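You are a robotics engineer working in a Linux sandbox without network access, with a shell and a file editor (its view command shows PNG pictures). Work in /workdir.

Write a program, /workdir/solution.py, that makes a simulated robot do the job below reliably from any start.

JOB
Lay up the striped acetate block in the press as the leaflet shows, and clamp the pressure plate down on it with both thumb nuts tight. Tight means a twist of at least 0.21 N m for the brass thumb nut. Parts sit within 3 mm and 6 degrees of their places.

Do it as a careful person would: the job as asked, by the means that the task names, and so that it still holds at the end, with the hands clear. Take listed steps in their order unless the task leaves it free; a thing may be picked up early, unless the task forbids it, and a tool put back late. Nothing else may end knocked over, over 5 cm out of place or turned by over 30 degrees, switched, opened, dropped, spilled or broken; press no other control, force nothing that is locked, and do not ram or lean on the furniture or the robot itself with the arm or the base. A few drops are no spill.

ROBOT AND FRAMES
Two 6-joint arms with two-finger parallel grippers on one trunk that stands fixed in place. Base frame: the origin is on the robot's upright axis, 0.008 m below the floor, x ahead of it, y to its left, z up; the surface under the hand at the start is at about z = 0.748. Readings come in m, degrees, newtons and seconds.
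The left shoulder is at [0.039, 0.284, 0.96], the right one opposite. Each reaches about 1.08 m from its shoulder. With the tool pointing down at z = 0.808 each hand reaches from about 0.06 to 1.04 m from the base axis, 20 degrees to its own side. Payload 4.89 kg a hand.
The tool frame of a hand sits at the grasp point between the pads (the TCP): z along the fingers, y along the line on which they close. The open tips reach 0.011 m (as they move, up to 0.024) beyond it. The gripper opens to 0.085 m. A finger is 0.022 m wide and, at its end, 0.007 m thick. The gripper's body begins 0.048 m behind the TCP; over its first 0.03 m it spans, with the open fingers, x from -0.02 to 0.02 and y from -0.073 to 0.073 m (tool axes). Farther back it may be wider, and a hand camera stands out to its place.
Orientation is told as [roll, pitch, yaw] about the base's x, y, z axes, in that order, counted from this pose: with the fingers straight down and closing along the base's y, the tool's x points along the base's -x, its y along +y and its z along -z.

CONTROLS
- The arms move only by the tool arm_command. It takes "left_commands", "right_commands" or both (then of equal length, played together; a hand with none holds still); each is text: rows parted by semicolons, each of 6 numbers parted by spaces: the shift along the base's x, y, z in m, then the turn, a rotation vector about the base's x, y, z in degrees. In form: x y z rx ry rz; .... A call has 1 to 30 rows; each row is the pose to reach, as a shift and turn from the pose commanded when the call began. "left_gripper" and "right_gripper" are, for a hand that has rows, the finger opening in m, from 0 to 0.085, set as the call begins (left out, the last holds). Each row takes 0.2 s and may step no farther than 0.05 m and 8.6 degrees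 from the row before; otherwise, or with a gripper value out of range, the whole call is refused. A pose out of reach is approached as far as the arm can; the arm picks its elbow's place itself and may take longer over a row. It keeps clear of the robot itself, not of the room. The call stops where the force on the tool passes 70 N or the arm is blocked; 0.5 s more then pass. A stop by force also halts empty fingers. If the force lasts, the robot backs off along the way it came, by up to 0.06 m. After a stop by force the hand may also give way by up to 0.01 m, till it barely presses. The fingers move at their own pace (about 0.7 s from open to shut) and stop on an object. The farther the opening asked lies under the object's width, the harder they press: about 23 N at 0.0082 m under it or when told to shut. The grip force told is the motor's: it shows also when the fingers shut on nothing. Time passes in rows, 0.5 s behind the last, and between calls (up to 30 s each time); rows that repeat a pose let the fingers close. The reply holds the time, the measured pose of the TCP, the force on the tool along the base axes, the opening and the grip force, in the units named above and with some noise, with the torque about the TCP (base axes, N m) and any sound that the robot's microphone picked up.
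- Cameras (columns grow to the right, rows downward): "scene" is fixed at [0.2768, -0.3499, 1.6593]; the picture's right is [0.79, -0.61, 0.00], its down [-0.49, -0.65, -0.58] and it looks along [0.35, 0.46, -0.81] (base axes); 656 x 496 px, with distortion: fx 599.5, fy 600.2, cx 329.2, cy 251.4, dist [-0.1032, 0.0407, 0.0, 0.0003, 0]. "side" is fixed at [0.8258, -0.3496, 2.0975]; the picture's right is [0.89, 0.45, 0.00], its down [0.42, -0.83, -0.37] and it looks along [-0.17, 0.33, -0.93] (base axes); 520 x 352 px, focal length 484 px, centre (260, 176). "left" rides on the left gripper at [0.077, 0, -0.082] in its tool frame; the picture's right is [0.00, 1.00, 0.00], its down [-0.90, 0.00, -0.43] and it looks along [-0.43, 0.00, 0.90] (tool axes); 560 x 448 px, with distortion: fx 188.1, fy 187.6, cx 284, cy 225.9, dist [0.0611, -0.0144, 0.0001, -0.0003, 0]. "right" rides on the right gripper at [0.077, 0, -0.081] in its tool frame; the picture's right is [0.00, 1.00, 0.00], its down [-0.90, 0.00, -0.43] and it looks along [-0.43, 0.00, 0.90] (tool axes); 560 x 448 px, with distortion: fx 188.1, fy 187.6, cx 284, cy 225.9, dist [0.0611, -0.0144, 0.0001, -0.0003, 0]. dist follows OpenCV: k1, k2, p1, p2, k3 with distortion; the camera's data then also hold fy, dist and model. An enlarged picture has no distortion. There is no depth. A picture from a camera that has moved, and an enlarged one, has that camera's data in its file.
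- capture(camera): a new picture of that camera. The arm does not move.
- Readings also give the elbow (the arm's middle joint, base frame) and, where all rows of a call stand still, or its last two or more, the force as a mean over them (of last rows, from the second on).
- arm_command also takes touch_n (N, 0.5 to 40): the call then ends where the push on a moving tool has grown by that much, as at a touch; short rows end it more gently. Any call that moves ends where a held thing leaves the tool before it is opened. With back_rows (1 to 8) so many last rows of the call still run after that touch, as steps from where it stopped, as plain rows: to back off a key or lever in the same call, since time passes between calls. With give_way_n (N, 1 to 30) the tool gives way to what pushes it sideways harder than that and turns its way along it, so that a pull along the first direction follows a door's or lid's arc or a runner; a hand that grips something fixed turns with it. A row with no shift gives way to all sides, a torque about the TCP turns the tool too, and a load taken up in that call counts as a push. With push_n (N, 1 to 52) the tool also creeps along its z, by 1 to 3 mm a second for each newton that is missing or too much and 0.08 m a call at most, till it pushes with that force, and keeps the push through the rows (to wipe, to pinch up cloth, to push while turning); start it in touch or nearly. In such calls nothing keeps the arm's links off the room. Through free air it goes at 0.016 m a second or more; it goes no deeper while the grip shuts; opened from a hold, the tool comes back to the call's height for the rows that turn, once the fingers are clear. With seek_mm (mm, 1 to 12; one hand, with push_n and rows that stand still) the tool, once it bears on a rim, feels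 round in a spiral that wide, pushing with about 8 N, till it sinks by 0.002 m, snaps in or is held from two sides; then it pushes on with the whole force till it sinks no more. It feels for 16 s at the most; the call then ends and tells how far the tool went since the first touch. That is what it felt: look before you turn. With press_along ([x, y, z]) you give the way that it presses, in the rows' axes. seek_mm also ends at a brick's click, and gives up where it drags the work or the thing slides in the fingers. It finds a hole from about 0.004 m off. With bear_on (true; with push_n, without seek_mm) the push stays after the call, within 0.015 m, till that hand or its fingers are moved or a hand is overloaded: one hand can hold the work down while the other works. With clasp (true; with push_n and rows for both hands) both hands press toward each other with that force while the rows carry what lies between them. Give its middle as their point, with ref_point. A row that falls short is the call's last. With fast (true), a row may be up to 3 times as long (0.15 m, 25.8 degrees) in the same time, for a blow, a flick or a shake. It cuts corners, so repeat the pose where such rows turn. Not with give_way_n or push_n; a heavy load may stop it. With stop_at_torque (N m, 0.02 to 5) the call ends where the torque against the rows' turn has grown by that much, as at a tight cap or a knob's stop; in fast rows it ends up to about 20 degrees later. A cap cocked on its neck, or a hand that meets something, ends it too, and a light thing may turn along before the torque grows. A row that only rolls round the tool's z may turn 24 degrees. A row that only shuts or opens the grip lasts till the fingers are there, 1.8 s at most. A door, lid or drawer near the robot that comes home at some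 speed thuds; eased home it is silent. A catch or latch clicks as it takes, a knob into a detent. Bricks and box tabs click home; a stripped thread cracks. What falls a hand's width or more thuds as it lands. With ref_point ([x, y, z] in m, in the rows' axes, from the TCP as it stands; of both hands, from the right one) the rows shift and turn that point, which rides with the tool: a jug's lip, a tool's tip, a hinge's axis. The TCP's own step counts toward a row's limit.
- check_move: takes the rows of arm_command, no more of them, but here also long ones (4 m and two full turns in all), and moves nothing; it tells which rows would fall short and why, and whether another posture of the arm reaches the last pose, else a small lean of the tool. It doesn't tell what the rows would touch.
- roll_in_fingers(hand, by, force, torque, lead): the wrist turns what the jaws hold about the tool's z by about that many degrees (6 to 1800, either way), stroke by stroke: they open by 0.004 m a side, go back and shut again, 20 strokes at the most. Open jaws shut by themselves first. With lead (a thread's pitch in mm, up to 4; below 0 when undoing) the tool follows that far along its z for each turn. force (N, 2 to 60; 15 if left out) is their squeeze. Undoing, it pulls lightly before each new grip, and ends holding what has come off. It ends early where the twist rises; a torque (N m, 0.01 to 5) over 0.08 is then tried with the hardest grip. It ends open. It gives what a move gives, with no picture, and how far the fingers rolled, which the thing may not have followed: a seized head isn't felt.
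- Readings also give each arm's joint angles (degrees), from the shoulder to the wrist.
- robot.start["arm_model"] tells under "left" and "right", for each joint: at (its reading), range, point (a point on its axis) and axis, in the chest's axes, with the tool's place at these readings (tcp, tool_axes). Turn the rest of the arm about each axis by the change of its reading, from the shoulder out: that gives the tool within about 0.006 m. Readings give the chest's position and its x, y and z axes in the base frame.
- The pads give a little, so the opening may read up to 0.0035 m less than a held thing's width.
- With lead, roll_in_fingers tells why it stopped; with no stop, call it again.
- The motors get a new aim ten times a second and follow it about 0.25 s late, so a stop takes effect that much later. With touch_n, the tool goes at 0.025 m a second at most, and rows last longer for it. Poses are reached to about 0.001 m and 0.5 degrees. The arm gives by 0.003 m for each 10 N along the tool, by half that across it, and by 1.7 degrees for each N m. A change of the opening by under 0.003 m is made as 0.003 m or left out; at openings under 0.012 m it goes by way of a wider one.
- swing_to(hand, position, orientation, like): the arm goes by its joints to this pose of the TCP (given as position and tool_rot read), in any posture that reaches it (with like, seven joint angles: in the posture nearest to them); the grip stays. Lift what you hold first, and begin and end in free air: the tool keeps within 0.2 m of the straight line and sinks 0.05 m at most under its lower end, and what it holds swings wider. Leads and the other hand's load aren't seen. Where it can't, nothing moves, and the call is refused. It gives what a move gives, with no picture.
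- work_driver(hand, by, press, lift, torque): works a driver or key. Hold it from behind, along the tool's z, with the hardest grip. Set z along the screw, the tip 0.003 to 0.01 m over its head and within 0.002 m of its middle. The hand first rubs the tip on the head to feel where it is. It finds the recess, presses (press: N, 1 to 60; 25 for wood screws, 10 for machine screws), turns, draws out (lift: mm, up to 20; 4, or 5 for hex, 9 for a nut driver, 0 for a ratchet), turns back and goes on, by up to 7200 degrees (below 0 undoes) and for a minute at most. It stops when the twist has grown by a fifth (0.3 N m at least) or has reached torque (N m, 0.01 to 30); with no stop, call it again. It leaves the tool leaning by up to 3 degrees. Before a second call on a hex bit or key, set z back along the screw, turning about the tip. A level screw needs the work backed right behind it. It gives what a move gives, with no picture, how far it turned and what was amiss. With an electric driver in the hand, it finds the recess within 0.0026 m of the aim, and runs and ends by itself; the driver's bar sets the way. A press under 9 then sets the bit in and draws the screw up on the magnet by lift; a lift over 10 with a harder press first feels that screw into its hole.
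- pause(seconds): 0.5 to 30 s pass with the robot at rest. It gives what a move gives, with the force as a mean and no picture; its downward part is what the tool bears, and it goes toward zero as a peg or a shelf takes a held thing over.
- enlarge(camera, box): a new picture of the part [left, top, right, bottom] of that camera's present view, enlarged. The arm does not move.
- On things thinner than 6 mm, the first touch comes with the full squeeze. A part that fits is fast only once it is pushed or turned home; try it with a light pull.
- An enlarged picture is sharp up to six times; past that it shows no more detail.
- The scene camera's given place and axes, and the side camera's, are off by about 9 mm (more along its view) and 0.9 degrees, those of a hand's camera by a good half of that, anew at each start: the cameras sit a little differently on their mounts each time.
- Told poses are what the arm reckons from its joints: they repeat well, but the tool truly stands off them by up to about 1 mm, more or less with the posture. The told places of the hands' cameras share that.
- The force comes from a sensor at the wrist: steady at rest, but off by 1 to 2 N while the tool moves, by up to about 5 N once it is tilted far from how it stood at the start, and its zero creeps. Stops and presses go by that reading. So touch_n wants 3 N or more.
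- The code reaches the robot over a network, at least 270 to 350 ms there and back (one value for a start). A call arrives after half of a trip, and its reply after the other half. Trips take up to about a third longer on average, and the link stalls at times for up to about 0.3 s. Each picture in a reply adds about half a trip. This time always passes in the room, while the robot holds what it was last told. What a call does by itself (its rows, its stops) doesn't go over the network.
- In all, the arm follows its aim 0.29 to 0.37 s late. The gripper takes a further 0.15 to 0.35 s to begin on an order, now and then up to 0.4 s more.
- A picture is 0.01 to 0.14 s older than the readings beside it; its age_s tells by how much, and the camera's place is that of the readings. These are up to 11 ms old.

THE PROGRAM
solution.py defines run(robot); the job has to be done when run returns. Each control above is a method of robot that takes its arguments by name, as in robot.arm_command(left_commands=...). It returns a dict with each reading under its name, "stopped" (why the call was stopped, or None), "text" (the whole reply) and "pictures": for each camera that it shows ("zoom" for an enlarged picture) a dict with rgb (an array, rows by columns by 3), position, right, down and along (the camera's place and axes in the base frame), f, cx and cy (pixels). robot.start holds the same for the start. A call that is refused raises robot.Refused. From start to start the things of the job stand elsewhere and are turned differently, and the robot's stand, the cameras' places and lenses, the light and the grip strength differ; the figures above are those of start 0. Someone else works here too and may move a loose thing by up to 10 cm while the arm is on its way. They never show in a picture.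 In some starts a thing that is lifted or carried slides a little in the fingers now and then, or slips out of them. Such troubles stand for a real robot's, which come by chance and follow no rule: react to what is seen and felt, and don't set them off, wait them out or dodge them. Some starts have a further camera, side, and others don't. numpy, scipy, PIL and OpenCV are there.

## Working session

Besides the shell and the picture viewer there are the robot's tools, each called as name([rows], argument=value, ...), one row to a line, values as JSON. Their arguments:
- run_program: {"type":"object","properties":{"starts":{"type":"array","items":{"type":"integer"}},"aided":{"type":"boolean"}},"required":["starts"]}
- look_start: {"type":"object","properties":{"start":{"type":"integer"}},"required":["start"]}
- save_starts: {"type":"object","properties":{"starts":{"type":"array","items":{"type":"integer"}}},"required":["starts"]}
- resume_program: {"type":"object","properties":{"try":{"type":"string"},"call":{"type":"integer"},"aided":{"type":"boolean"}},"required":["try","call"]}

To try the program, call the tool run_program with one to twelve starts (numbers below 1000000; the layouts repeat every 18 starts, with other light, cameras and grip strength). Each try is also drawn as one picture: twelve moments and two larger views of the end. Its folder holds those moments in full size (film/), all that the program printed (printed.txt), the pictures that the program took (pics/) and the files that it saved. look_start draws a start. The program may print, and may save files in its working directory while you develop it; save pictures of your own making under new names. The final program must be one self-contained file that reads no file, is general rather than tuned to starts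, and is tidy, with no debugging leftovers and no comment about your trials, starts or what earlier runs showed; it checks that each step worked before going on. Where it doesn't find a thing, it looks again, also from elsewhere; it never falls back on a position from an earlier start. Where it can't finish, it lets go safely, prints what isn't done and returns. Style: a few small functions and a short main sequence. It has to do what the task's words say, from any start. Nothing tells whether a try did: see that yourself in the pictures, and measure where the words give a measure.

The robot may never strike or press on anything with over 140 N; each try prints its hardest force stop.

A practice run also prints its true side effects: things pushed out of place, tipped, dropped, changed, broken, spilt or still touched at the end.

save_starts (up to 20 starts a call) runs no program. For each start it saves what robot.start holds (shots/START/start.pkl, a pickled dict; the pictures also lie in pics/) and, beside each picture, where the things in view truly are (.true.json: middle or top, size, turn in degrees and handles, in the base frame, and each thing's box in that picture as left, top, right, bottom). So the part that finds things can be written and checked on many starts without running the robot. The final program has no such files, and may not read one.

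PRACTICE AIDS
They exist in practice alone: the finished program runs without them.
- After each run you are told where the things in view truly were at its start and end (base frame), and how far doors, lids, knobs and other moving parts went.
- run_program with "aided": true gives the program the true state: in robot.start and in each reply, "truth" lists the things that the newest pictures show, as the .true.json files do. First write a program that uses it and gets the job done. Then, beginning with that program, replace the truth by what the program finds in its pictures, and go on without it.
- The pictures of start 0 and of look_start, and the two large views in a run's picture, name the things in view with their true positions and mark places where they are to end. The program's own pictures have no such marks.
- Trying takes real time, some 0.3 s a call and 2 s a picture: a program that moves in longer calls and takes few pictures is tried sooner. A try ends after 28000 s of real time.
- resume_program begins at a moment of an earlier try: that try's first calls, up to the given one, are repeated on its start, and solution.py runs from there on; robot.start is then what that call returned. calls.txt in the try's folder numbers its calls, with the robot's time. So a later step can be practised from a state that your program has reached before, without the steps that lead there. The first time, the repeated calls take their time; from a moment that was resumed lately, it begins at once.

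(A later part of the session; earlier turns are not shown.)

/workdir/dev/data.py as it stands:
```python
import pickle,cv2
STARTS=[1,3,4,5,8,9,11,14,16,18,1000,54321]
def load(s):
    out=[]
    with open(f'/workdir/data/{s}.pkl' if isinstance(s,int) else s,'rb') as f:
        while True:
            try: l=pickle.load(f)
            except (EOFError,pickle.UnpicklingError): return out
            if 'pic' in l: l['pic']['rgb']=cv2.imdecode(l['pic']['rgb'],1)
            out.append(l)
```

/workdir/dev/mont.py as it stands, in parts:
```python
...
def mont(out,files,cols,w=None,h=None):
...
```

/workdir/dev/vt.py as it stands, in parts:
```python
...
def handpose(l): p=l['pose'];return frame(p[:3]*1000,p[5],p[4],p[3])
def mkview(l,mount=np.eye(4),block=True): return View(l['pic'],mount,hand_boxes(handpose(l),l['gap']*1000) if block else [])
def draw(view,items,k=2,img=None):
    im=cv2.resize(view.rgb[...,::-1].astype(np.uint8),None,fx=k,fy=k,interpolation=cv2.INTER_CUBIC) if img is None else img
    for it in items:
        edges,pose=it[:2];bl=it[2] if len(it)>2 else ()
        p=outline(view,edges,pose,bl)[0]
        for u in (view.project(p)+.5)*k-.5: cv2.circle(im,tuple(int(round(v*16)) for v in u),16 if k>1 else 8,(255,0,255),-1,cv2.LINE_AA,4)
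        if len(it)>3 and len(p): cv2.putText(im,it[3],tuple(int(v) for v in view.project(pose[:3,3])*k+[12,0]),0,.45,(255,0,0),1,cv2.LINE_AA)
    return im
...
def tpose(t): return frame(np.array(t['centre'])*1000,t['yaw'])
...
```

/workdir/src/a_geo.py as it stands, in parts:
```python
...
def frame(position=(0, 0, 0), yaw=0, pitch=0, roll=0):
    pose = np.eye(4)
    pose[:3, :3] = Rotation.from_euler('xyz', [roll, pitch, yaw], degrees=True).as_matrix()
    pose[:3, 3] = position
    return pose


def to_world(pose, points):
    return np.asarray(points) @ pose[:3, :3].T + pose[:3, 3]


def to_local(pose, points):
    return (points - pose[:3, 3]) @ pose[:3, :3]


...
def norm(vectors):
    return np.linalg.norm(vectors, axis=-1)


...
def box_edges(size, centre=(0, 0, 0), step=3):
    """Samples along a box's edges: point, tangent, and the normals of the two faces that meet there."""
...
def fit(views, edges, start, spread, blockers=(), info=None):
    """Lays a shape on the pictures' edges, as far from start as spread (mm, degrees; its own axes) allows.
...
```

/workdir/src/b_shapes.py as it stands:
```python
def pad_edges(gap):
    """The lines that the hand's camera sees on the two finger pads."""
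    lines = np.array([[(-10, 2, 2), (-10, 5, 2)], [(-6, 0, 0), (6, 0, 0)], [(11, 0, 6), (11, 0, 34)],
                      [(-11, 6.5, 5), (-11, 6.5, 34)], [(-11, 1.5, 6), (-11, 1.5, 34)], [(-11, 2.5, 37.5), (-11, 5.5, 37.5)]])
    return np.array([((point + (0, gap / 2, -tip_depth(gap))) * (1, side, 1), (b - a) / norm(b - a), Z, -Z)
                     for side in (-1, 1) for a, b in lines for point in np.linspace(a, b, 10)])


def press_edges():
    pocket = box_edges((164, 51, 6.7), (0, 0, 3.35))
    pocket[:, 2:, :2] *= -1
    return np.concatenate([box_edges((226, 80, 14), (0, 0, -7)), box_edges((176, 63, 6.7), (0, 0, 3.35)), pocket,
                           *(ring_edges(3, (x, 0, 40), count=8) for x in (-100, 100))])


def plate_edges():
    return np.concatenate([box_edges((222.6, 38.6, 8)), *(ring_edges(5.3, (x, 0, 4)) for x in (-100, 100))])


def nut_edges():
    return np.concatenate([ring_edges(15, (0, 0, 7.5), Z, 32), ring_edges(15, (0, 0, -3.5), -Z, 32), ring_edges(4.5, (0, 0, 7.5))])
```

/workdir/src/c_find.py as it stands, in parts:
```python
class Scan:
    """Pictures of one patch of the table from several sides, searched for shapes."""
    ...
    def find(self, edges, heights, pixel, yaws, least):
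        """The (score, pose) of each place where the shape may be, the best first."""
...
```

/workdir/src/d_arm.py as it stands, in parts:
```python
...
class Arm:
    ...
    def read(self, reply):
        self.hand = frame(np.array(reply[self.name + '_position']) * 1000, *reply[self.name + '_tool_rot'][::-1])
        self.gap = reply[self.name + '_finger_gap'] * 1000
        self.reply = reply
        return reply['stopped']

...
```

```bash
cd /workdir && cat src/c_find.py src/d_arm.py && cat dev/vt.py dev/e7.py
```

```text
class Scan:
    """Pictures of one patch of the table from several sides, searched for shapes."""

    def __init__(self, views, centre, half):
        self.views, self.centre, self.half, self.layers = views, centre, half, {}

    def grid(self, z, pixel):
        steps = np.arange(-self.half, self.half, pixel)
        return np.stack(np.meshgrid(steps + self.centre[0], steps + self.centre[1], z, indexing='ij'), -1)[:, :, 0]

    def layer(self, z, pixel):
        """The edges that would lie at height z, as one map for each of 36 directions away from the cameras."""
        if (z, pixel) not in self.layers:
            grid, total, seen = self.grid(z, pixel), 0, 0
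            kernel = np.cos(np.radians(np.arange(360) - np.arange(0, 360, 10)[:, None], dtype='f')).clip(0) ** 9
            for view in self.views:
                shown = view.shows(grid[::4, ::4].reshape(-1, 3)).reshape(len(grid) // 4, -1).repeat(4, 0).repeat(4, 1)
                gx, gy = np.gradient(cv2.GaussianBlur(view.colours(grid), (0, 0), 0.8), axis=(0, 1))
                xx, xy, yy = (gx * gx).sum(2), (gx * gy).sum(2), (gy * gy).sum(2)
                strength, sight = np.sqrt(xx + yy), grid - view.eye
                away = np.degrees(np.arctan2(sight[..., 1], sight[..., 0]))
                angle = away + wrap(np.degrees(np.arctan2(2 * xy, xx - yy)) / 2 - away)
                weight = np.sqrt((strength - 0.7).clip(0) / (maximum_filter(strength, 5) + 2))
                total, seen = total + kernel[:, angle.astype(int)] * (weight * shown), seen + shown
            self.layers[z, pixel] = np.pad((100 * total / seen.clip(2)).astype(np.uint8), ((0, 0), (64, 64), (64, 64)))
        return self.layers[z, pixel]

    def scores(self, edges, z, pixel, yaws):
        """For each place, how well the shape's level edges are seen on all four sides, and at which yaw."""
        n = int(2 * self.half / pixel)
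        best, best_yaw = np.zeros((2, n, n), np.float32)
        edges = edges[abs(edges[:, 2:, 2].sum(1)) == 1]
        outward = edges[:, 2:].sum(1)
        angles = np.degrees(np.arctan2(outward[:, 1], outward[:, 0]))
        sides = np.rint(angles / 90).astype(int) % 4
        layers = [self.layer(round(z + height), pixel) for height in edges[:, 0, 2]]
        for yaw in yaws:
            ways = np.rint((angles + yaw + 180 * (outward[:, 2] < 0)) / 10).astype(int) % 36
            shifts = np.rint(to_world(frame(yaw=yaw), edges[:, 0]) / pixel).astype(int) + 64
            sums = np.zeros((4, n, n), np.uint16)
            for layer, way, side, (i, j, _) in zip(layers, ways, sides, shifts):
                sums[side] += layer[way, i:i + n, j:j + n]
            means = sums / (50 * np.bincount(sides)[:, None, None].astype('f'))
            score = (means.mean(0) + means.min(0)) / 2
            best_yaw[score > best] = yaw
            best = np.maximum(best, score)
        return best, best_yaw

    def find(self, edges, heights, pixel, yaws, least):
        """The (score, pose) of each place where the shape may be, the best first."""
        found = []
        for z in heights:
            score, yaw = self.scores(edges, z, pixel, yaws)
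            peaks = (score == maximum_filter(score, 9)) & (score > least)
            found += zip(score[peaks], map(frame, self.grid(z, pixel)[peaks], yaw[peaks]))
        return sorted(found, key=lambda item: -item[0])


class Trouble(Exception):
    """A step did not work out."""


def angles_of(pose):
    return Rotation.from_matrix(pose[:3, :3]).as_euler('xyz', degrees=True)


class Arm:
    """One arm. Its hand frame has z up and y along the jaws; the camera rides on the -x side."""

    def __init__(self, robot, name):
        self.robot, self.name = robot, name
        self.side = 1 if name == 'left' else -1
        self.pivot = (np.add(robot.start['arm_model'][name]['point'][0], robot.start['chest position'])) * 1000
        self.mount = np.eye(4)
        self.read(robot.start)
        self.lens = robot.start['pictures'][name]
        self.camera = np.linalg.inv(self.hand) @ View(self.lens, self.mount, []).camera

    def read(self, reply):
        self.hand = frame(np.array(reply[self.name + '_position']) * 1000, *reply[self.name + '_tool_rot'][::-1])
        self.gap = reply[self.name + '_finger_gap'] * 1000
        self.reply = reply
        return reply['stopped']

    def move(self, *poses, gap=None, step=45, turn=7.5, **options):
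        """Goes through the poses in straight lines; returns why it was stopped, if it was."""
        corners = [np.r_[pose[:3, 3], angles_of(pose)] for pose in (self.hand, *poses)]
        path = [nudged(np.eye(4), point) for a, b in zip(corners, corners[1:])
                for point in np.linspace(a, b, int(max(norm((b - a)[:3]) / step, norm((b - a)[3:]) / turn)) + 2)[1:]]
        if gap is not None:
            options[self.name + '_gripper'] = gap / 1000
        for first in range(0, len(path), 30):
            rows = [np.r_[(pose - self.hand)[:3, 3] / 1000,
                          Rotation.from_matrix(pose[:3, :3] @ self.hand[:3, :3].T).as_rotvec(degrees=True)]
                    for pose in path[first:first + 30]]
            options[self.name + '_commands'] = ';'.join(' '.join(f'{v:.5f}' for v in row) for row in rows)
            stopped = self.read(self.robot.arm_command(**options))
            if stopped:
                return stopped

    def grip(self, gap):
        self.move(self.hand, gap=gap)

    def settle(self):
        self.read(self.robot.pause(seconds=0.5))

    def look(self, points):
        """An enlarged picture that takes in the points."""
        local = to_local(self.hand @ self.camera @ self.mount, points)
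        flat = (local[:, :2] / local[:, 2:].clip(1)).clip(-1.4, 1.4)
        square, (k1, k2) = norm(flat)[:, None] ** 2, self.lens['dist'][:2]
        pixels = flat * (1 + k1 * square + k2 * square ** 2) * self.lens['f'] + (self.lens['cx'], self.lens['cy'])
        whole = np.array(self.lens['rgb'].shape[1::-1])
        half = whole / 2 * np.clip(max(np.ptp(pixels, axis=0) / whole), 0.2, 1)
        middle = np.clip((pixels.min(0) + pixels.max(0)) / 2, half, whole - half)
        reply = self.robot.enlarge(camera=self.name, box=[int(v) for v in np.r_[middle - half, middle + half]])
        self.shot = reply
        return View(reply['pictures']['zoom'], self.mount, hand_boxes(self.hand, self.gap))

    def calibrate(self):
        """Finds how the camera sits on its mount from where it sees the finger pads."""
        self.grip(50)
        self.settle()
        view = self.look(corners_of(self.hand, (30, 76, 44)))
        view.blockers = []
        to_camera = np.linalg.inv(view.camera) @ self.hand
        edges = pad_edges(self.gap) @ to_camera[:3, :3].T
        edges[:, 0] += to_camera[:3, 3]
        seen, share = fit([view], edges, view.camera, (5, 5, 6, 0.35, 0.35, 0.35))
        self.mount = self.mount @ np.linalg.inv(seen) @ view.camera
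        return share

    def spare_reach(self, hand):
        """How much farther out the arm could stretch from this pose."""
        wrist = to_world(hand, 242 * Z) - self.pivot
        return np.sqrt(max(826 ** 2 - wrist[2] ** 2, 0)) + 100 - norm(wrist[:2])

    def within_reach(self, hand, spare=25):
        outward = (hand[:3, 3] - self.pivot) * (1, 1, 0)
        return frame(outward / norm(outward) * min(self.spare_reach(hand) - spare, 0)) @ hand

    def scan(self, centre, half=200):
        """Pictures of the table around the centre from three sides."""
        views = []
        for ahead, inward, pitch in ((-170, 0, -18), (40, 30, 0), (-70, 210, -10)):
            self.move(self.within_reach(frame(centre + (ahead, -inward * self.side, 280), 0, pitch)), gap=85)
            self.settle()
            views.append(self.look(to_world(frame(centre), ring_edges(half, (0, 0, 0))[:, 0])))
        return Scan(views, centre, half)
import sys,glob
sys.path.insert(0,'/workdir/dev')
from data import *;from mont import mont
for f in sorted(glob.glob('/workdir/src/[a-z]_*.py')): exec(compile(open(f).read(),f,'exec'))
np.set_printoptions(precision=2,suppress=True,linewidth=200)
def handpose(l): p=l['pose'];return frame(p[:3]*1000,p[5],p[4],p[3])
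def mkview(l,mount=np.eye(4),block=True): return View(l['pic'],mount,hand_boxes(handpose(l),l['gap']*1000) if block else [])
def draw(view,items,k=2,img=None):
    im=cv2.resize(view.rgb[...,::-1].astype(np.uint8),None,fx=k,fy=k,interpolation=cv2.INTER_CUBIC) if img is None else img
    for it in items:
        edges,pose=it[:2];bl=it[2] if len(it)>2 else ()
        p=outline(view,edges,pose,bl)[0]
        for u in (view.project(p)+.5)*k-.5: cv2.circle(im,tuple(int(round(v*16)) for v in u),16 if k>1 else 8,(255,0,255),-1,cv2.LINE_AA,4)
        if len(it)>3 and len(p): cv2.putText(im,it[3],tuple(int(v) for v in view.project(pose[:3,3])*k+[12,0]),0,.45,(255,0,0),1,cv2.LINE_AA)
    return im
def six(T): return np.r_[T[:3,3],Rotation.from_matrix(T[:3,:3]).as_euler('xyz',degrees=True)]
def load1(s):
    D=load(s);C={D[k]['hand']:np.linalg.inv(handpose(D[k]))@mkview(D[k]).camera for k in(1,4)}
    for l in D: l['pose']=six(mkview(l).camera@np.linalg.inv(C[l['hand']]))/[1e3,1e3,1e3,1,1,1]
    return D
def calib(l):
    v=mkview(l,block=False);e=pad_edges(l['gap']*1000)
    T=np.linalg.inv(v.camera)@handpose(l);e=e@T[:3,:3].T;e[:,0]+=T[:3,3]
    pose,q=fit([v],e,v.camera,[5,5,6,.35,.35,.35]);return np.linalg.inv(pose)@v.camera,q
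def tpose(t): return frame(np.array(t['centre'])*1000,t['yaw'])
def rel(a,b):
    r=six(np.linalg.inv(a)@b);r[5]=wrap(r[5]);return r

import sys,pickle
def run(robot):
    sys.stdout=open('out.txt','w',buffering=1);np.set_printoptions(precision=2,suppress=True,linewidth=200)
    L,R=Arm(robot,'left'),Arm(robot,'right')
    pickle.dump(robot.start['truth'],open('truth0.pkl','wb'))
    look=Arm.look
    def log(A,pts):
        v=look(A,pts);p=A.shot['pictures']['zoom']
        with open('log.pkl','ab') as f: pickle.dump(dict(centre=pts.mean(0),hand=A.name,pose=np.r_[A.hand[:3,3]/1000,angles_of(A.hand)],gap=A.gap/1000,mount=A.mount,pic={**p,'rgb':cv2.imencode('.png',p['rgb'])[1]},truth=A.shot.get('truth')),f)
        return v
    Arm.look=log
    for A in (R,L):
        print(A.move(frame((360,290*A.side,1120))),A.calibrate(),A.mount[:3,3])
    c=np.array(robot.start['truth'][0]['centre'])*1000-27*Z
    L.scan(np.array([740.,90,740]),240)
    for A in (L,R):
        A.scan(c+(10,260*A.side,0))
        A.move(frame((360,290*A.side,1120)))
```

```bash
cd /workdir && mkdir -p data2 && for d in runs/014_start36 runs/015_start*; do s=${d##*start}; cp $d/log.pkl data2/$s.pkl; cp $d/truth0.pkl data2/t$s.pkl; done; du -sh data2 runs data; cat dev/data.py dev/mont.py; ls runs/015_start37; python -c "
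import pickle
for t in pickle.load(open('data2/t37.pkl','rb')): print(t)"
```

```text
47M	data2
728M	runs
177M	data
import pickle,cv2
STARTS=[1,3,4,5,8,9,11,14,16,18,1000,54321]
def load(s):
    out=[]
    with open(f'/workdir/data/{s}.pkl' if isinstance(s,int) else s,'rb') as f:
        while True:
            try: l=pickle.load(f)
            except (EOFError,pickle.UnpicklingError): return out
            if 'pic' in l: l['pic']['rgb']=cv2.imdecode(l['pic']['rgb'],1)
            out.append(l)
import cv2,sys,numpy as np
def mont(out,files,cols,w=None,h=None):
    ims=[cv2.imread(f) if isinstance(f,str) else f for f in files]
    if w: ims=[cv2.resize(i,(w,int(round(w*i.shape[0]/i.shape[1]))),interpolation=cv2.INTER_AREA if w<i.shape[1] else cv2.INTER_CUBIC) for i in ims]
    H=max(i.shape[0] for i in ims);W=max(i.shape[1] for i in ims)
    rows=(len(ims)+cols-1)//cols
    o=np.zeros((rows*H,cols*W,3),np.uint8)
    for k,i in enumerate(ims):
        o[k//cols*H:k//cols*H+i.shape[0],k%cols*W:k%cols*W+i.shape[1]]=i
    cv2.imwrite(out,o)
if __name__=='__main__':
    mont(sys.argv[1],sys.argv[4:],int(sys.argv[2]),int(sys.argv[3]) or None)
calls.txt
film
film.png
log.pkl
out.txt
pics
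printed.txt
solution.py
truth0.pkl
{'name': 'acetate press', 'centre': [0.798, 0.087, 0.769], 'size': [0.226, 0.08, 0.054], 'yaw': -153.0, 'tilt': 0, 'foot_top_z': [0.742, 0.796]}
{'name': 'black acetate bar', 'centre': [0.738, -0.221, 0.756], 'size': [0.014, 0.05, 0.018], 'yaw': -90.0, 'tilt': 0, 'foot_top_z': [0.747, 0.765]}
{'name': 'cream acetate bar', 'centre': [0.742, 0.375, 0.756], 'size': [0.01, 0.05, 0.018], 'yaw': 3.0, 'tilt': 0, 'foot_top_z': [0.747, 0.765]}
{'name': 'brown acetate bar', 'centre': [0.818, -0.218, 0.756], 'size': [0.014, 0.05, 0.018], 'yaw': -86.0, 'tilt': 0, 'foot_top_z': [0.747, 0.765]}
{'name': 'orange acetate bar', 'centre': [0.796, 0.417, 0.756], 'size': [0.012, 0.05, 0.018], 'yaw': -93.0, 'tilt': 0, 'foot_top_z': [0.747, 0.765]}
{'name': 'teal acetate bar', 'centre': [0.716, 0.464, 0.756], 'size': [0.011, 0.05, 0.018], 'yaw': -91.0, 'tilt': 0, 'foot_top_z': [0.747, 0.765]}
{'name': 'red acetate bar', 'centre': [0.725, -0.063, 0.756], 'size': [0.012, 0.05, 0.018], 'yaw': 46.0, 'tilt': 0, 'foot_top_z': [0.747, 0.765]}
{'name': 'yellow acetate bar', 'centre': [0.714, 0.28, 0.756], 'size': [0.016, 0.05, 0.018], 'yaw': -93.0, 'tilt': 0, 'foot_top_z': [0.747, 0.765]}
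{'name': 'red acetate bar', 'centre': [0.716, 0.418, 0.756], 'size': [0.012, 0.05, 0.018], 'yaw': -91.0, 'tilt': 0, 'foot_top_z': [0.747, 0.765]}
{'name': 'teal acetate bar', 'centre': [0.806, -0.057, 0.756], 'size': [0.011, 0.05, 0.018], 'yaw': -115.0, 'tilt': 0, 'foot_top_z': [0.747, 0.765]}
{'name': 'orange acetate bar', 'centre': [0.795, 0.29, 0.756], 'size': [0.012, 0.05, 0.018], 'yaw': 162.0, 'tilt': 0, 'foot_top_z': [0.747, 0.765]}
{'name': 'brown acetate bar', 'centre': [0.715, 0.326, 0.756], 'size': [0.014, 0.05, 0.018], 'yaw': -91.0, 'tilt': 0, 'foot_top_z': [0.747, 0.765]}
{'name': 'cream acetate bar', 'centre': [0.736, -0.161, 0.756], 'size': [0.01, 0.05, 0.018], 'yaw': -86.0, 'tilt': 0, 'foot_top_z': [0.747, 0.765]}
{'name': 'black acetate bar', 'centre': [0.833, -0.12, 0.756], 'size': [0.014, 0.05, 0.018], 'yaw': -153.0, 'tilt': 0, 'foot_top_z': [0.747, 0.765]}
{'name': 'pressure plate', 'centre': [0.88, 0.37, 0.761], 'size': [0.224, 0.04, 0.008], 'yaw': -91.0, 'tilt': 0, 'foot_top_z': [0.757, 0.765]}
{'name': 'brass thumb nut', 'centre': [0.9, -0.115, 0.754], 'size': [0.03, 0.03, 0.015], 'yaw': -88.0, 'tilt': 0, 'foot_top_z': [0.747, 0.762]}
```

```bash
cd /workdir && cat > dev/v2.py <<'E'
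exec(open('/workdir/dev/vt.py').read())
import time
S2=[36,37,38,39,40,42,43,45,46,48,49,51,53]
def load2(s):
    D=load(f'/workdir/data2/{s}.pkl');T=pickle.load(open(f'/workdir/data2/t{s}.pkl','rb'))
    V=[mkview(l,l['mount']) for l in D]
    scans=[Scan(V[k:k+3],D[k]['centre'],h) for k,h in((2,240),(5,200),(8,200))]
    return scans,T,D
E
cat > dev/t.py <<'E'
exec(open('/workdir/dev/v2.py').read())
sc,T,D=load2(37)
mont('v/a.png',[v.rgb[...,::-1].astype(np.uint8) for s in sc for v in s.views],3,600)
print(sc[0].views[0].rgb.shape)
E
python dev/t.py
```

```text
(445, 560, 3)
```

View /workdir/v/a.png

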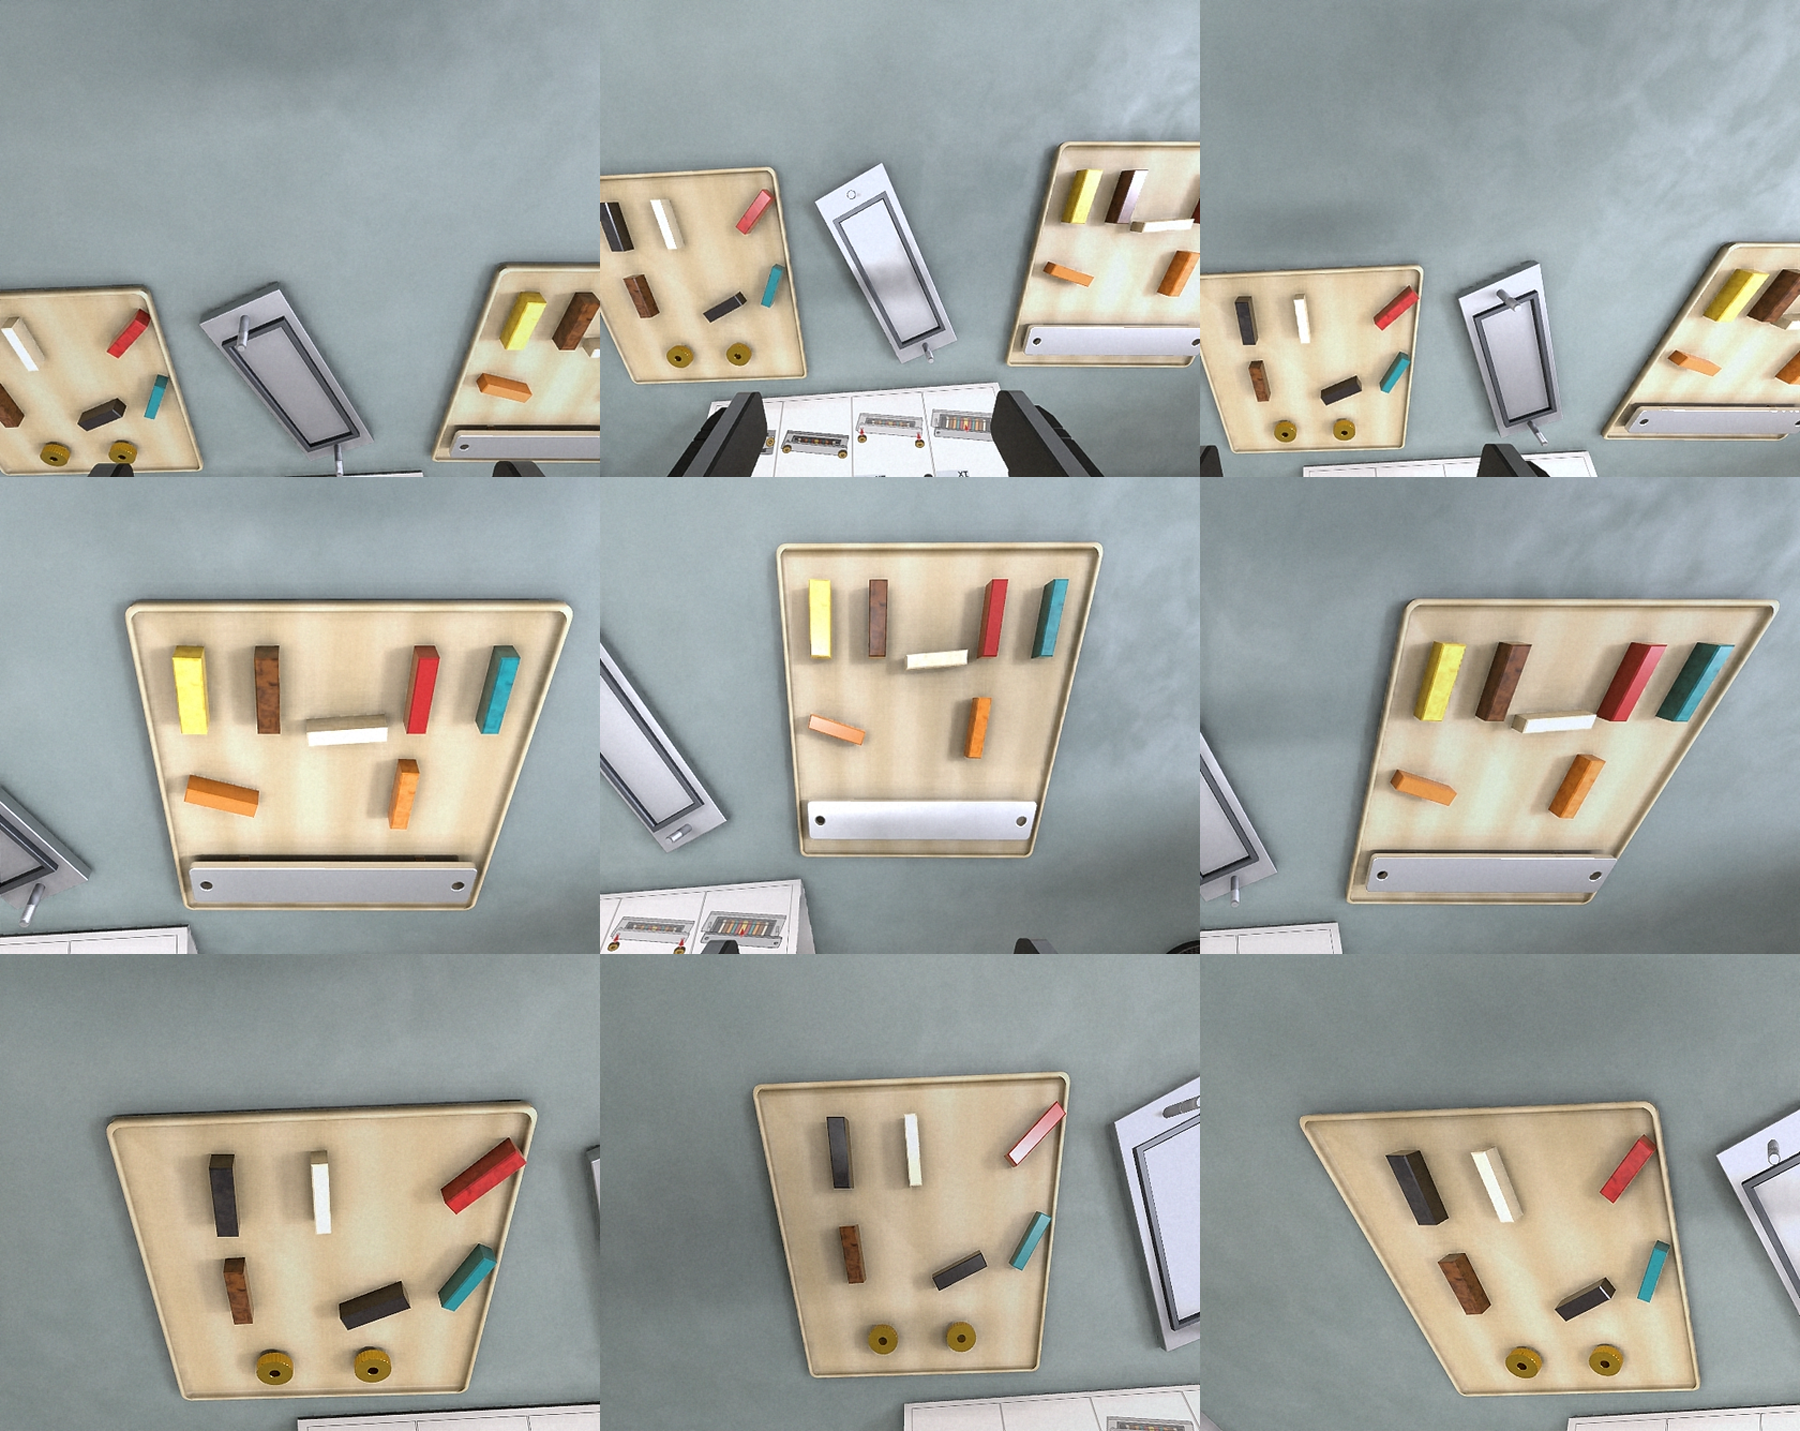

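```bash
cd /workdir && cat > dev/t.py <<'E'
exec(open('/workdir/dev/v2.py').read())
out={}
for s in S2:
    sc,T,D=load2(s);t=time.time()
    tp=frame(-13*Z)@tpose(T[0])
    E=press_edges()
    f=sc[0].find(E[E[:,0,2]>-1],np.arange(740,770,6.7),2,range(-90,90,2),.3)
    t1=time.time()-t
    oth=[x[0] for x in f if norm(rel(tp,x[1])[:2])>20]
    p,q=fit(sc[0].views,E,f[0][1],(3,3,4,0,0,1.5))
    p2,q2=fit([v for x in sc for v in x.views],E,p,(1,1,1,0,0,.5))
    out[s]=p
    print(s,round(t1,1),f'{f[0][0]:.2f}',rel(tp,f[0][1])[[0,1,2,5]],np.array(oth[:1]),rel(tp,p)[[0,1,2,5]],round(q,2),rel(tp,p2)[[0,1,2,5]],round(q2,2))
pickle.dump(out,open('dev/P.pkl','wb'))
E
python dev/t.py
```

```text
36 1.9 0.68 [ 0.42 -1.96 -1.9   0.  ] [0.38] [-0.07 -0.45  1.04 -0.22] 0.83 [ 0.09 -0.29  0.97 -0.28] 0.7
37 1.8 0.69 [-2.24  0.02 -2.6  -1.  ] [0.43] [-0.78 -0.08  0.16 -0.35] 0.81 [-0.77 -0.14  0.01 -0.38] 0.75
38 1.8 0.79 [-1.38 -0.29 -2.3   1.  ] [0.44] [-1.34  0.32 -1.3   0.21] 0.83 [-1.17  0.22 -1.33  0.22] 0.79
39 1.8 0.84 [-0.77 -0.64  0.1   0.  ] [0.42] [-0.59  0.47 -0.9  -0.11] 0.86 [-0.46  0.25 -0.69 -0.1 ] 0.77
40 1.8 0.80 [ 0.34 -0.94 -2.9   0.  ] [0.48] [-0.18  0.17 -1.71 -0.06] 0.87 [-0.05  0.06 -1.39 -0.03] 0.79
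42 1.7 0.79 [ 0.8 -0.6 -0.3  1. ] [0.43] [ 0.23  0.07 -0.4   0.21] 0.87 [-0.19  0.34 -0.31  0.01] 0.79
43 1.7 0.87 [-0.02  1.   -4.3   1.  ] [0.46] [-0.09 -0.44 -1.26  0.57] 0.87 [ 0.09 -0.19 -1.39  0.53] 0.84
45 1.8 0.67 [-1.27 -0.62  1.4   1.  ] [0.45] [-0.22  1.22 -1.36  0.49] 0.85 [-0.39  0.83 -0.71  0.34] 0.77
46 1.8 0.76 [-1.84  0.78  2.4   1.  ] [0.49] [-0.21  0.43 -0.95  0.27] 0.88 [-0.23  0.48 -0.9   0.24] 0.82
48 1.8 0.75 [ 2.14  0.64 -2.6   0.  ] [0.48] [-0.5   0.29 -0.07 -0.38] 0.86 [-0.27  0.32 -0.39 -0.38] 0.81
49 1.8 0.73 [-2.67 -1.36  2.1   1.  ] [0.46] [-1.66  0.95 -0.81  0.56] 0.81 [-1.01  0.72 -0.69  0.53] 0.72
51 1.8 0.67 [ 1.97  1.06  2.7  -1.  ] [0.42] [-0.15  0.22  0.5   0.  ] 0.85 [-0.12  0.27  0.52 -0.02] 0.74
53 1.8 0.80 [ 0.83  1.14  1.7  -1.  ] [0.52] [ 0.07  0.7  -0.94 -0.16] 0.88 [ 0.12  0.81 -0.36 -0.06] 0.84
```

```bash
cd /workdir && cat > dev/t.py <<'E'
exec(open('/workdir/dev/v2.py').read())
P=pickle.load(open('dev/P.pkl','rb'));out={}
for s in S2:
    sc,T,D=load2(s);t=time.time();z=P[s][2,3]-14
    for k in(1,2):
        t=time.time()
        C=[]
        for w,h in ((10,18),(12,18),(14,18),(16,18),(18,11),(18,14)):
            C+=[(a,p,(w,50,h)) for a,p in sc[k].find(box_edges((w,50,h)),(z+h/2,z+5+h/2),1,range(-90,90,5),.3)]
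        N=[(a,p,(30,30,15)) for a,p in sc[k].find(nut_edges(),(z+7.5,z+12.5),1,[0],.3)]
        Q=[(a,p,(224,40,8)) for a,p in sc[k].find(plate_edges(),(z+4,z+9,z+19),2,range(-90,90,2),.3)]
        out[s,k]=C,N,Q
        print(s,k,round(time.time()-t,1),len(C),[round(float(n[0]),2) for n in N[:6]],[round(float(n[0]),2) for n in Q[:3]])
pickle.dump(out,open('dev/C.pkl','wb'))
E
python dev/t.py
```

```text
36 1 3.0 227 [0.32] [0.72, 0.41, 0.41]
36 2 2.9 155 [0.9, 0.89, 0.76, 0.75] [0.4, 0.35, 0.35]
37 1 2.9 341 [] [0.72, 0.44, 0.43]
37 2 3.0 152 [0.76, 0.72, 0.67, 0.66] [0.43, 0.43, 0.4]
38 1 2.9 226 [0.32] [0.75, 0.44, 0.43]
38 2 2.9 120 [0.83, 0.82, 0.73, 0.72] [0.43, 0.43, 0.42]
39 1 2.7 241 [0.34, 0.33, 0.3] [0.79, 0.43, 0.43]
39 2 2.8 139 [0.83, 0.83, 0.68, 0.68] [0.42, 0.41, 0.41]
40 1 2.7 175 [0.36, 0.32] [0.63, 0.39, 0.38]
40 2 2.8 135 [0.86, 0.83, 0.67, 0.66] [0.4, 0.39, 0.39]
42 1 2.8 234 [0.34, 0.31] [0.74, 0.39, 0.39]
42 2 2.8 155 [0.79, 0.75, 0.74, 0.73] [0.4, 0.4, 0.4]
43 1 2.9 262 [] [0.78, 0.43, 0.4]
43 2 2.8 150 [0.73, 0.71, 0.7, 0.69] [0.43, 0.41, 0.41]
45 1 2.7 174 [0.34, 0.33, 0.31] [0.75, 0.43, 0.39]
45 2 2.8 136 [0.78, 0.76, 0.67, 0.66] [0.37, 0.37, 0.37]
46 1 2.7 181 [] [0.53, 0.35, 0.34]
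46 2 2.7 131 [0.76, 0.75, 0.65, 0.64] [0.41, 0.38, 0.36]
48 1 2.6 161 [] [0.66, 0.43, 0.42]
48 2 2.6 104 [0.75, 0.74, 0.73, 0.71] [0.41, 0.38, 0.37]
49 1 2.6 258 [] [0.68, 0.41, 0.41]
49 2 2.6 137 [0.86, 0.86, 0.64, 0.64] [0.42, 0.4, 0.4]
51 1 2.6 258 [] [0.78, 0.42, 0.42]
51 2 2.6 117 [0.76, 0.74, 0.67, 0.66] [0.45, 0.41, 0.41]
53 1 2.6 275 [] [0.7, 0.43, 0.42]
53 2 2.6 221 [0.78, 0.77, 0.63, 0.61] [0.42, 0.42, 0.41]
```

```bash
cd /workdir && cat > dev/t.py <<'E'
exec(open('/workdir/dev/v2.py').read())
out=pickle.load(open('dev/C.pkl','rb'))
def core(p,size): return to_world(p,np.array([(x,y,0) for x in(-.25,.25) for y in np.linspace(-.42,.42,9)])*size)
def overlap(a,b): return (abs(to_local(a[1],core(b[1],b[2])))[:,:2]<np.array(a[2][:2])/2).all(1).any()
for s in S2:
    T=pickle.load(open(f'/workdir/data2/t{s}.pkl','rb'))
    for k in(1,2):
        C=sorted(out[s,k][0],key=lambda c:-c[0]);K=[]
        for c in C:
            if not any(overlap(c,d) or overlap(d,c) for d in K): K.append(c)
        r=[]
        for c in K[:10]:
            t=min(T[1:14],key=lambda t:norm(tpose(t)[:2,3]-c[1][:2,3]));d=rel(tpose(t),c[1])
            r.append(f"{t['name'][:3]}{c[0]:.2f}/{c[2][0]}"+('!' if abs(d[2])>3 else '') if norm(d[:2])<5 and abs(d[5])<8 else f"--{c[0]:.2f}")
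        print(s,k,*r)
E
python dev/t.py
```

```text
36 1 ora0.84/10 tea0.81/10 red0.77/10 ora0.77/12 yel0.76/14 bro0.73/12 cre0.59/10 --0.46 --0.41 --0.39
36 2 bla0.80/10! tea0.76/10! bro0.74/12! red0.68/10! bla0.68/12! cre0.59/10 --0.39 --0.35 --0.35 --0.34
37 1 tea0.84/10 bro0.80/14 red0.80/10 ora0.77/10 ora0.76/10 yel0.72/14 cre0.56/10 --0.52 --0.51 --0.49
37 2 bla0.78/14 bro0.71/12! tea0.70/10 bla0.66/14 cre0.63/10 red0.56/10 --0.44 --0.41 --0.34 --0.32
38 1 tea0.82/10 red0.82/10 ora0.80/10 yel0.73/14 bro0.73/14 ora0.73/10 cre0.65/10 --0.41 --0.40 --0.39
38 2 bro0.84/12 red0.81/12 bla0.79/12 bla0.72/14 tea0.71/10 cre0.53/10 --0.37 --0.35 --0.34 --0.31
39 1 tea0.90/10 red0.83/12 ora0.81/12 bro0.80/14 ora0.78/12 yel0.71/16 cre0.60/10 --0.44 --0.41 --0.40
39 2 bro0.83/12 bla0.80/12 red0.79/12 tea0.76/10 bla0.75/12 cre0.63/10 --0.37 --0.35 --0.34 --0.33
40 1 tea0.82/10 ora0.80/10 red0.78/10 bro0.74/14 yel0.73/16 ora0.68/12 cre0.67/10 --0.37 --0.35 --0.31
40 2 red0.88/10 bla0.84/12 bla0.81/12 bro0.78/14 tea0.73/10 cre0.63/10 --0.39 --0.32 --0.32 --0.31
42 1 tea0.83/10 ora0.80/10 ora0.80/10 bro0.76/14 red0.75/10 yel0.73/16 cre0.60/10 --0.42 --0.41 --0.40
42 2 bla0.80/12 bro0.80/14 bla0.78/12 tea0.75/10 red0.69/10 cre0.58/10 --0.40 --0.34 --0.34 --0.33
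43 1 red0.84/10 tea0.84/10 ora0.80/10 ora0.75/10 bro0.73/12 yel0.67/16 cre0.60/10 --0.44 --0.38 --0.38
43 2 bla0.80/14 bla0.78/14 bro0.78/14 red0.77/10 tea0.70/10 cre0.57/10 --0.39 --0.38 --0.34 --0.34
45 1 red0.83/10 ora0.80/12 tea0.78/10 bro0.76/12 ora0.64/12 yel0.52/14 cre0.45/10 --0.44 --0.39 --0.35
45 2 bla0.80/14 bro0.78/14 bla0.75/12 red0.68/10 tea0.61/10 cre0.58/10 --0.34 --0.31 --0.31 --0.31
46 1 ora0.80/10 tea0.80/10 red0.80/10 ora0.78/12 bro0.75/14 yel0.71/14 cre0.60/10 --0.40 --0.33 --0.32
46 2 bla0.79/12 bla0.78/12 bro0.76/12 tea0.74/10 red0.72/10 cre0.63/10 --0.39 --0.38 --0.34 --0.34
48 1 tea0.82/10 red0.79/12 ora0.78/12 ora0.75/12 cre0.73/10 yel0.72/16 bro0.66/14 --0.36 --0.35 --0.33
48 2 bla0.87/12 tea0.80/10 bro0.79/14 bla0.76/12 red0.71/12 cre0.57/10 --0.34 --0.32 --0.30
49 1 tea0.86/10 yel0.86/14 red0.83/10 ora0.80/12 ora0.80/10 bro0.75/12 cre0.54/10 --0.41 --0.41 --0.39
49 2 bla0.84/14 bla0.82/12 tea0.80/10 bro0.78/14 red0.75/10 cre0.67/10 --0.47 --0.33 --0.32 --0.32
51 1 red0.82/12 tea0.81/10 ora0.79/12 bro0.78/14 ora0.77/10 yel0.69/14 cre0.60/10 --0.51 --0.45 --0.43
51 2 --0.74 --0.72 --0.70 --0.67 --0.58 --0.54 --0.38 --0.34 --0.34 --0.33
53 1 tea0.85/10 red0.81/10 ora0.79/10 bro0.78/14 yel0.76/16 ora0.73/10 cre0.63/10 --0.54 --0.50 --0.47
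53 2 bla0.82/12 bro0.82/12 bla0.77/14 red0.75/12 tea0.71/10 cre0.71/10 --0.39 --0.37 --0.37 --0.37
```

```bash
cd /workdir && cat runs/015_start51/out.txt runs/014_start36/out.txt; cat > dev/t.py <<'E'
exec(open('/workdir/dev/v2.py').read())
for s in S2:
    sc,T,D=load2(s)
    for k in(1,2):
        R=[]
        for t in T[1:14]:
            p=tpose(t)
            if abs(p[1,3]-sc[k].centre[1])<190:
                f,q=fit(sc[k].views,box_edges(np.array(t['size'])*1000),p,(3,3,3,0,0,2))
                R.append(np.r_[(f-p)[:3,3],q])
        print(s,k,np.median(R,0),np.std(R,0),np.min(R,0)[3].round(2),six(D[3*k+2]['mount']))
sc,T,D=load2(51)
l=D[0];v=mkview(l,D[8]['mount'],False)
ims=[draw(v,[(pad_edges(l['gap']*1000),handpose(l))],2)]
ims+=[draw(v,[(box_edges(np.array(t['size'])*1000),tpose(t)) for t in T[1:14]],2) for v in sc[2].views]
mont('v/a.png',ims,2,800)
E
python dev/t.py
```

```text
None 0.4166666666666667 [-2.61 -1.72 -3.57]
None 0.9826086956521739 [6.6  0.83 9.14]
None 1.0 [-1.    2.16 -1.27]
None 0.9833333333333333 [-2.41  0.42  3.88]
780 0 977.34375 -12.627700635981341
860 0 969.53125 -14.99599267094709
1030 0 918.75 -14.319227656056114
780 -15 1039.84375 -11.90653200015015
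860 -15 1032.03125 -13.446456737162748
780 -30 1086.71875 0.7266692851686685
30 [ 0.3  0.4 -0.1] [ 0.4  0.3 -0.1] [0. 0. 0.]
10 [-0.2 -0.1  0.2] [-0.2 -0.1  0.3] [0. 0. 0.]
3 [-0.4 -0.1 -0.3] [-0.5 -0.1 -0.2] [0. 0. 0.]
1 [ 0.6  0.2 -0.6] [ 0.6  0.1 -0.6] [0. 0. 0.]
1 [ 0.  -0.2  0. ] [-0.1 -0.1  0.3] [0. 0. 0.]
0.5 [ 0.  -0.1  0.7] [ 0.  -0.1  0.7] [0. 0. 0.]
0.5 [-0.5  0.4 -0.8] [-0.5  0.4 -0.7] [0. 0. 0.]
0 [0. 0. 0.] [0. 0. 0.] [0. 0. 0.]
36 1 [0.01 0.64 1.11 0.9 ] [0.34 0.35 0.45 0.09] 0.76 [-2.41  0.42  3.88  0.23  0.08  0.22]
36 2 [-1.51 -0.61 -1.13  0.94] [0.4  0.18 0.3  0.1 ] 0.71 [-1.    2.16 -1.27 -0.23 -0.21 -0.51]
37 1 [0.44 0.85 0.69 0.88] [0.39 0.23 0.5  0.09] 0.72 [-3.38  0.94  8.23 -0.18 -0.46  0.36]
37 2 [-1.58 -0.12 -1.36  0.95] [0.21 0.21 0.38 0.05] 0.86 [-2.14 -4.05 -4.34 -0.55 -0.    0.  ]
38 1 [-1.18 -0.01 -0.28  0.91] [0.26 0.32 0.33 0.05] 0.83 [ 4.86  0.15  8.82 -0.17 -0.37 -0.58]
38 2 [-0.11 -0.19 -0.47  0.89] [0.29 0.24 0.29 0.09] 0.76 [-0.68  5.07 -1.55  0.37 -0.05 -0.15]
39 1 [-0.58  0.52 -0.45  0.91] [0.37 0.45 0.3  0.09] 0.71 [ -0.8   -0.06 -11.85  -0.05  -0.26  -0.49]
39 2 [ 0.25 -0.39 -0.51  0.84] [0.26 0.23 0.26 0.06] 0.81 [ 3.45 -1.83  8.16 -0.17 -0.31 -0.05]
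40 1 [-0.6   0.78 -1.04  0.93] [0.32 0.28 0.34 0.07] 0.82 [-0.35  4.74  8.93 -0.03 -0.05 -0.35]
40 2 [-0.34 -0.89 -0.15  0.93] [0.29 0.33 0.22 0.08] 0.77 [-5.52  4.81 10.42  0.31 -0.08 -0.29]
42 1 [-0.37  0.33  0.15  0.88] [0.16 0.38 0.29 0.09] 0.71 [ 1.74  2.57  9.59  0.14 -0.15  0.31]
42 2 [-0.72 -0.56 -0.22  0.92] [0.32 0.22 0.27 0.07] 0.84 [-0.75  7.06 -6.97  0.26  0.2  -0.25]
43 1 [-0.46  0.58 -0.95  0.85] [0.27 0.44 0.2  0.1 ] 0.73 [ 5.96 -0.09  6.93  0.21 -0.17  0.23]
43 2 [ 0.11 -0.33 -1.39  0.9 ] [0.29 0.26 0.26 0.06] 0.85 [-1.68  1.97  5.48  0.78 -0.09  0.18]
45 1 [-0.93 -0.16  0.35  0.8 ] [0.29 0.47 0.38 0.07] 0.75 [ 3.23  2.37 -2.55  0.33 -0.22  0.1 ]
45 2 [ 0.12  1.23 -0.37  0.95] [0.22 0.31 0.25 0.07] 0.8 [-1.8   7.16  7.86  0.34 -0.17  0.11]
46 1 [-0.79 -0.08 -0.87  0.94] [0.33 0.3  0.11 0.07] 0.83 [ 2.94  1.33  1.97 -0.03  0.04 -0.25]
46 2 [-0.1   0.17 -0.34  0.86] [0.22 0.46 0.29 0.07] 0.72 [-0.37  1.3  -0.73  0.09 -0.1  -0.02]
48 1 [0.17 0.3  0.16 0.9 ] [0.33 0.25 0.22 0.06] 0.83 [  2.24  -0.18 -14.01   0.33  -0.16   0.24]
48 2 [-0.25 -0.3  -0.06  0.95] [0.27 0.21 0.28 0.13] 0.65 [ 0.53  1.88  9.76 -0.14  0.51  0.27]
49 1 [-0.29  0.98 -0.52  0.89] [0.37 0.36 0.16 0.09] 0.75 [ 1.29  3.33 -7.58  0.13 -0.77 -0.56]
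49 2 [-0.65 -0.26  0.62  0.96] [0.34 0.21 0.18 0.09] 0.77 [-2.37  6.16 -8.93  0.13  0.2   0.29]
51 1 [0.09 0.29 0.13 0.94] [0.25 0.2  0.13 0.12] 0.64 [6.6  0.83 9.14 0.26 0.1  0.16]
51 2 [ 6.49  0.79 -4.31  0.85] [3.49 1.97 2.4  0.16] 0.46 [-2.61 -1.72 -3.57 -0.01 -0.19  0.22]
53 1 [ 0.11 -0.64 -0.55  0.95] [0.32 0.1  0.34 0.09] 0.72 [ 0.59 -0.6  -4.99  0.57  0.27  0.04]
53 2 [-0.8  -0.44  0.45  0.93] [0.34 0.21 0.32 0.04] 0.9 [-3.97  0.15 -5.5   0.08  0.04 -0.2 ]
```

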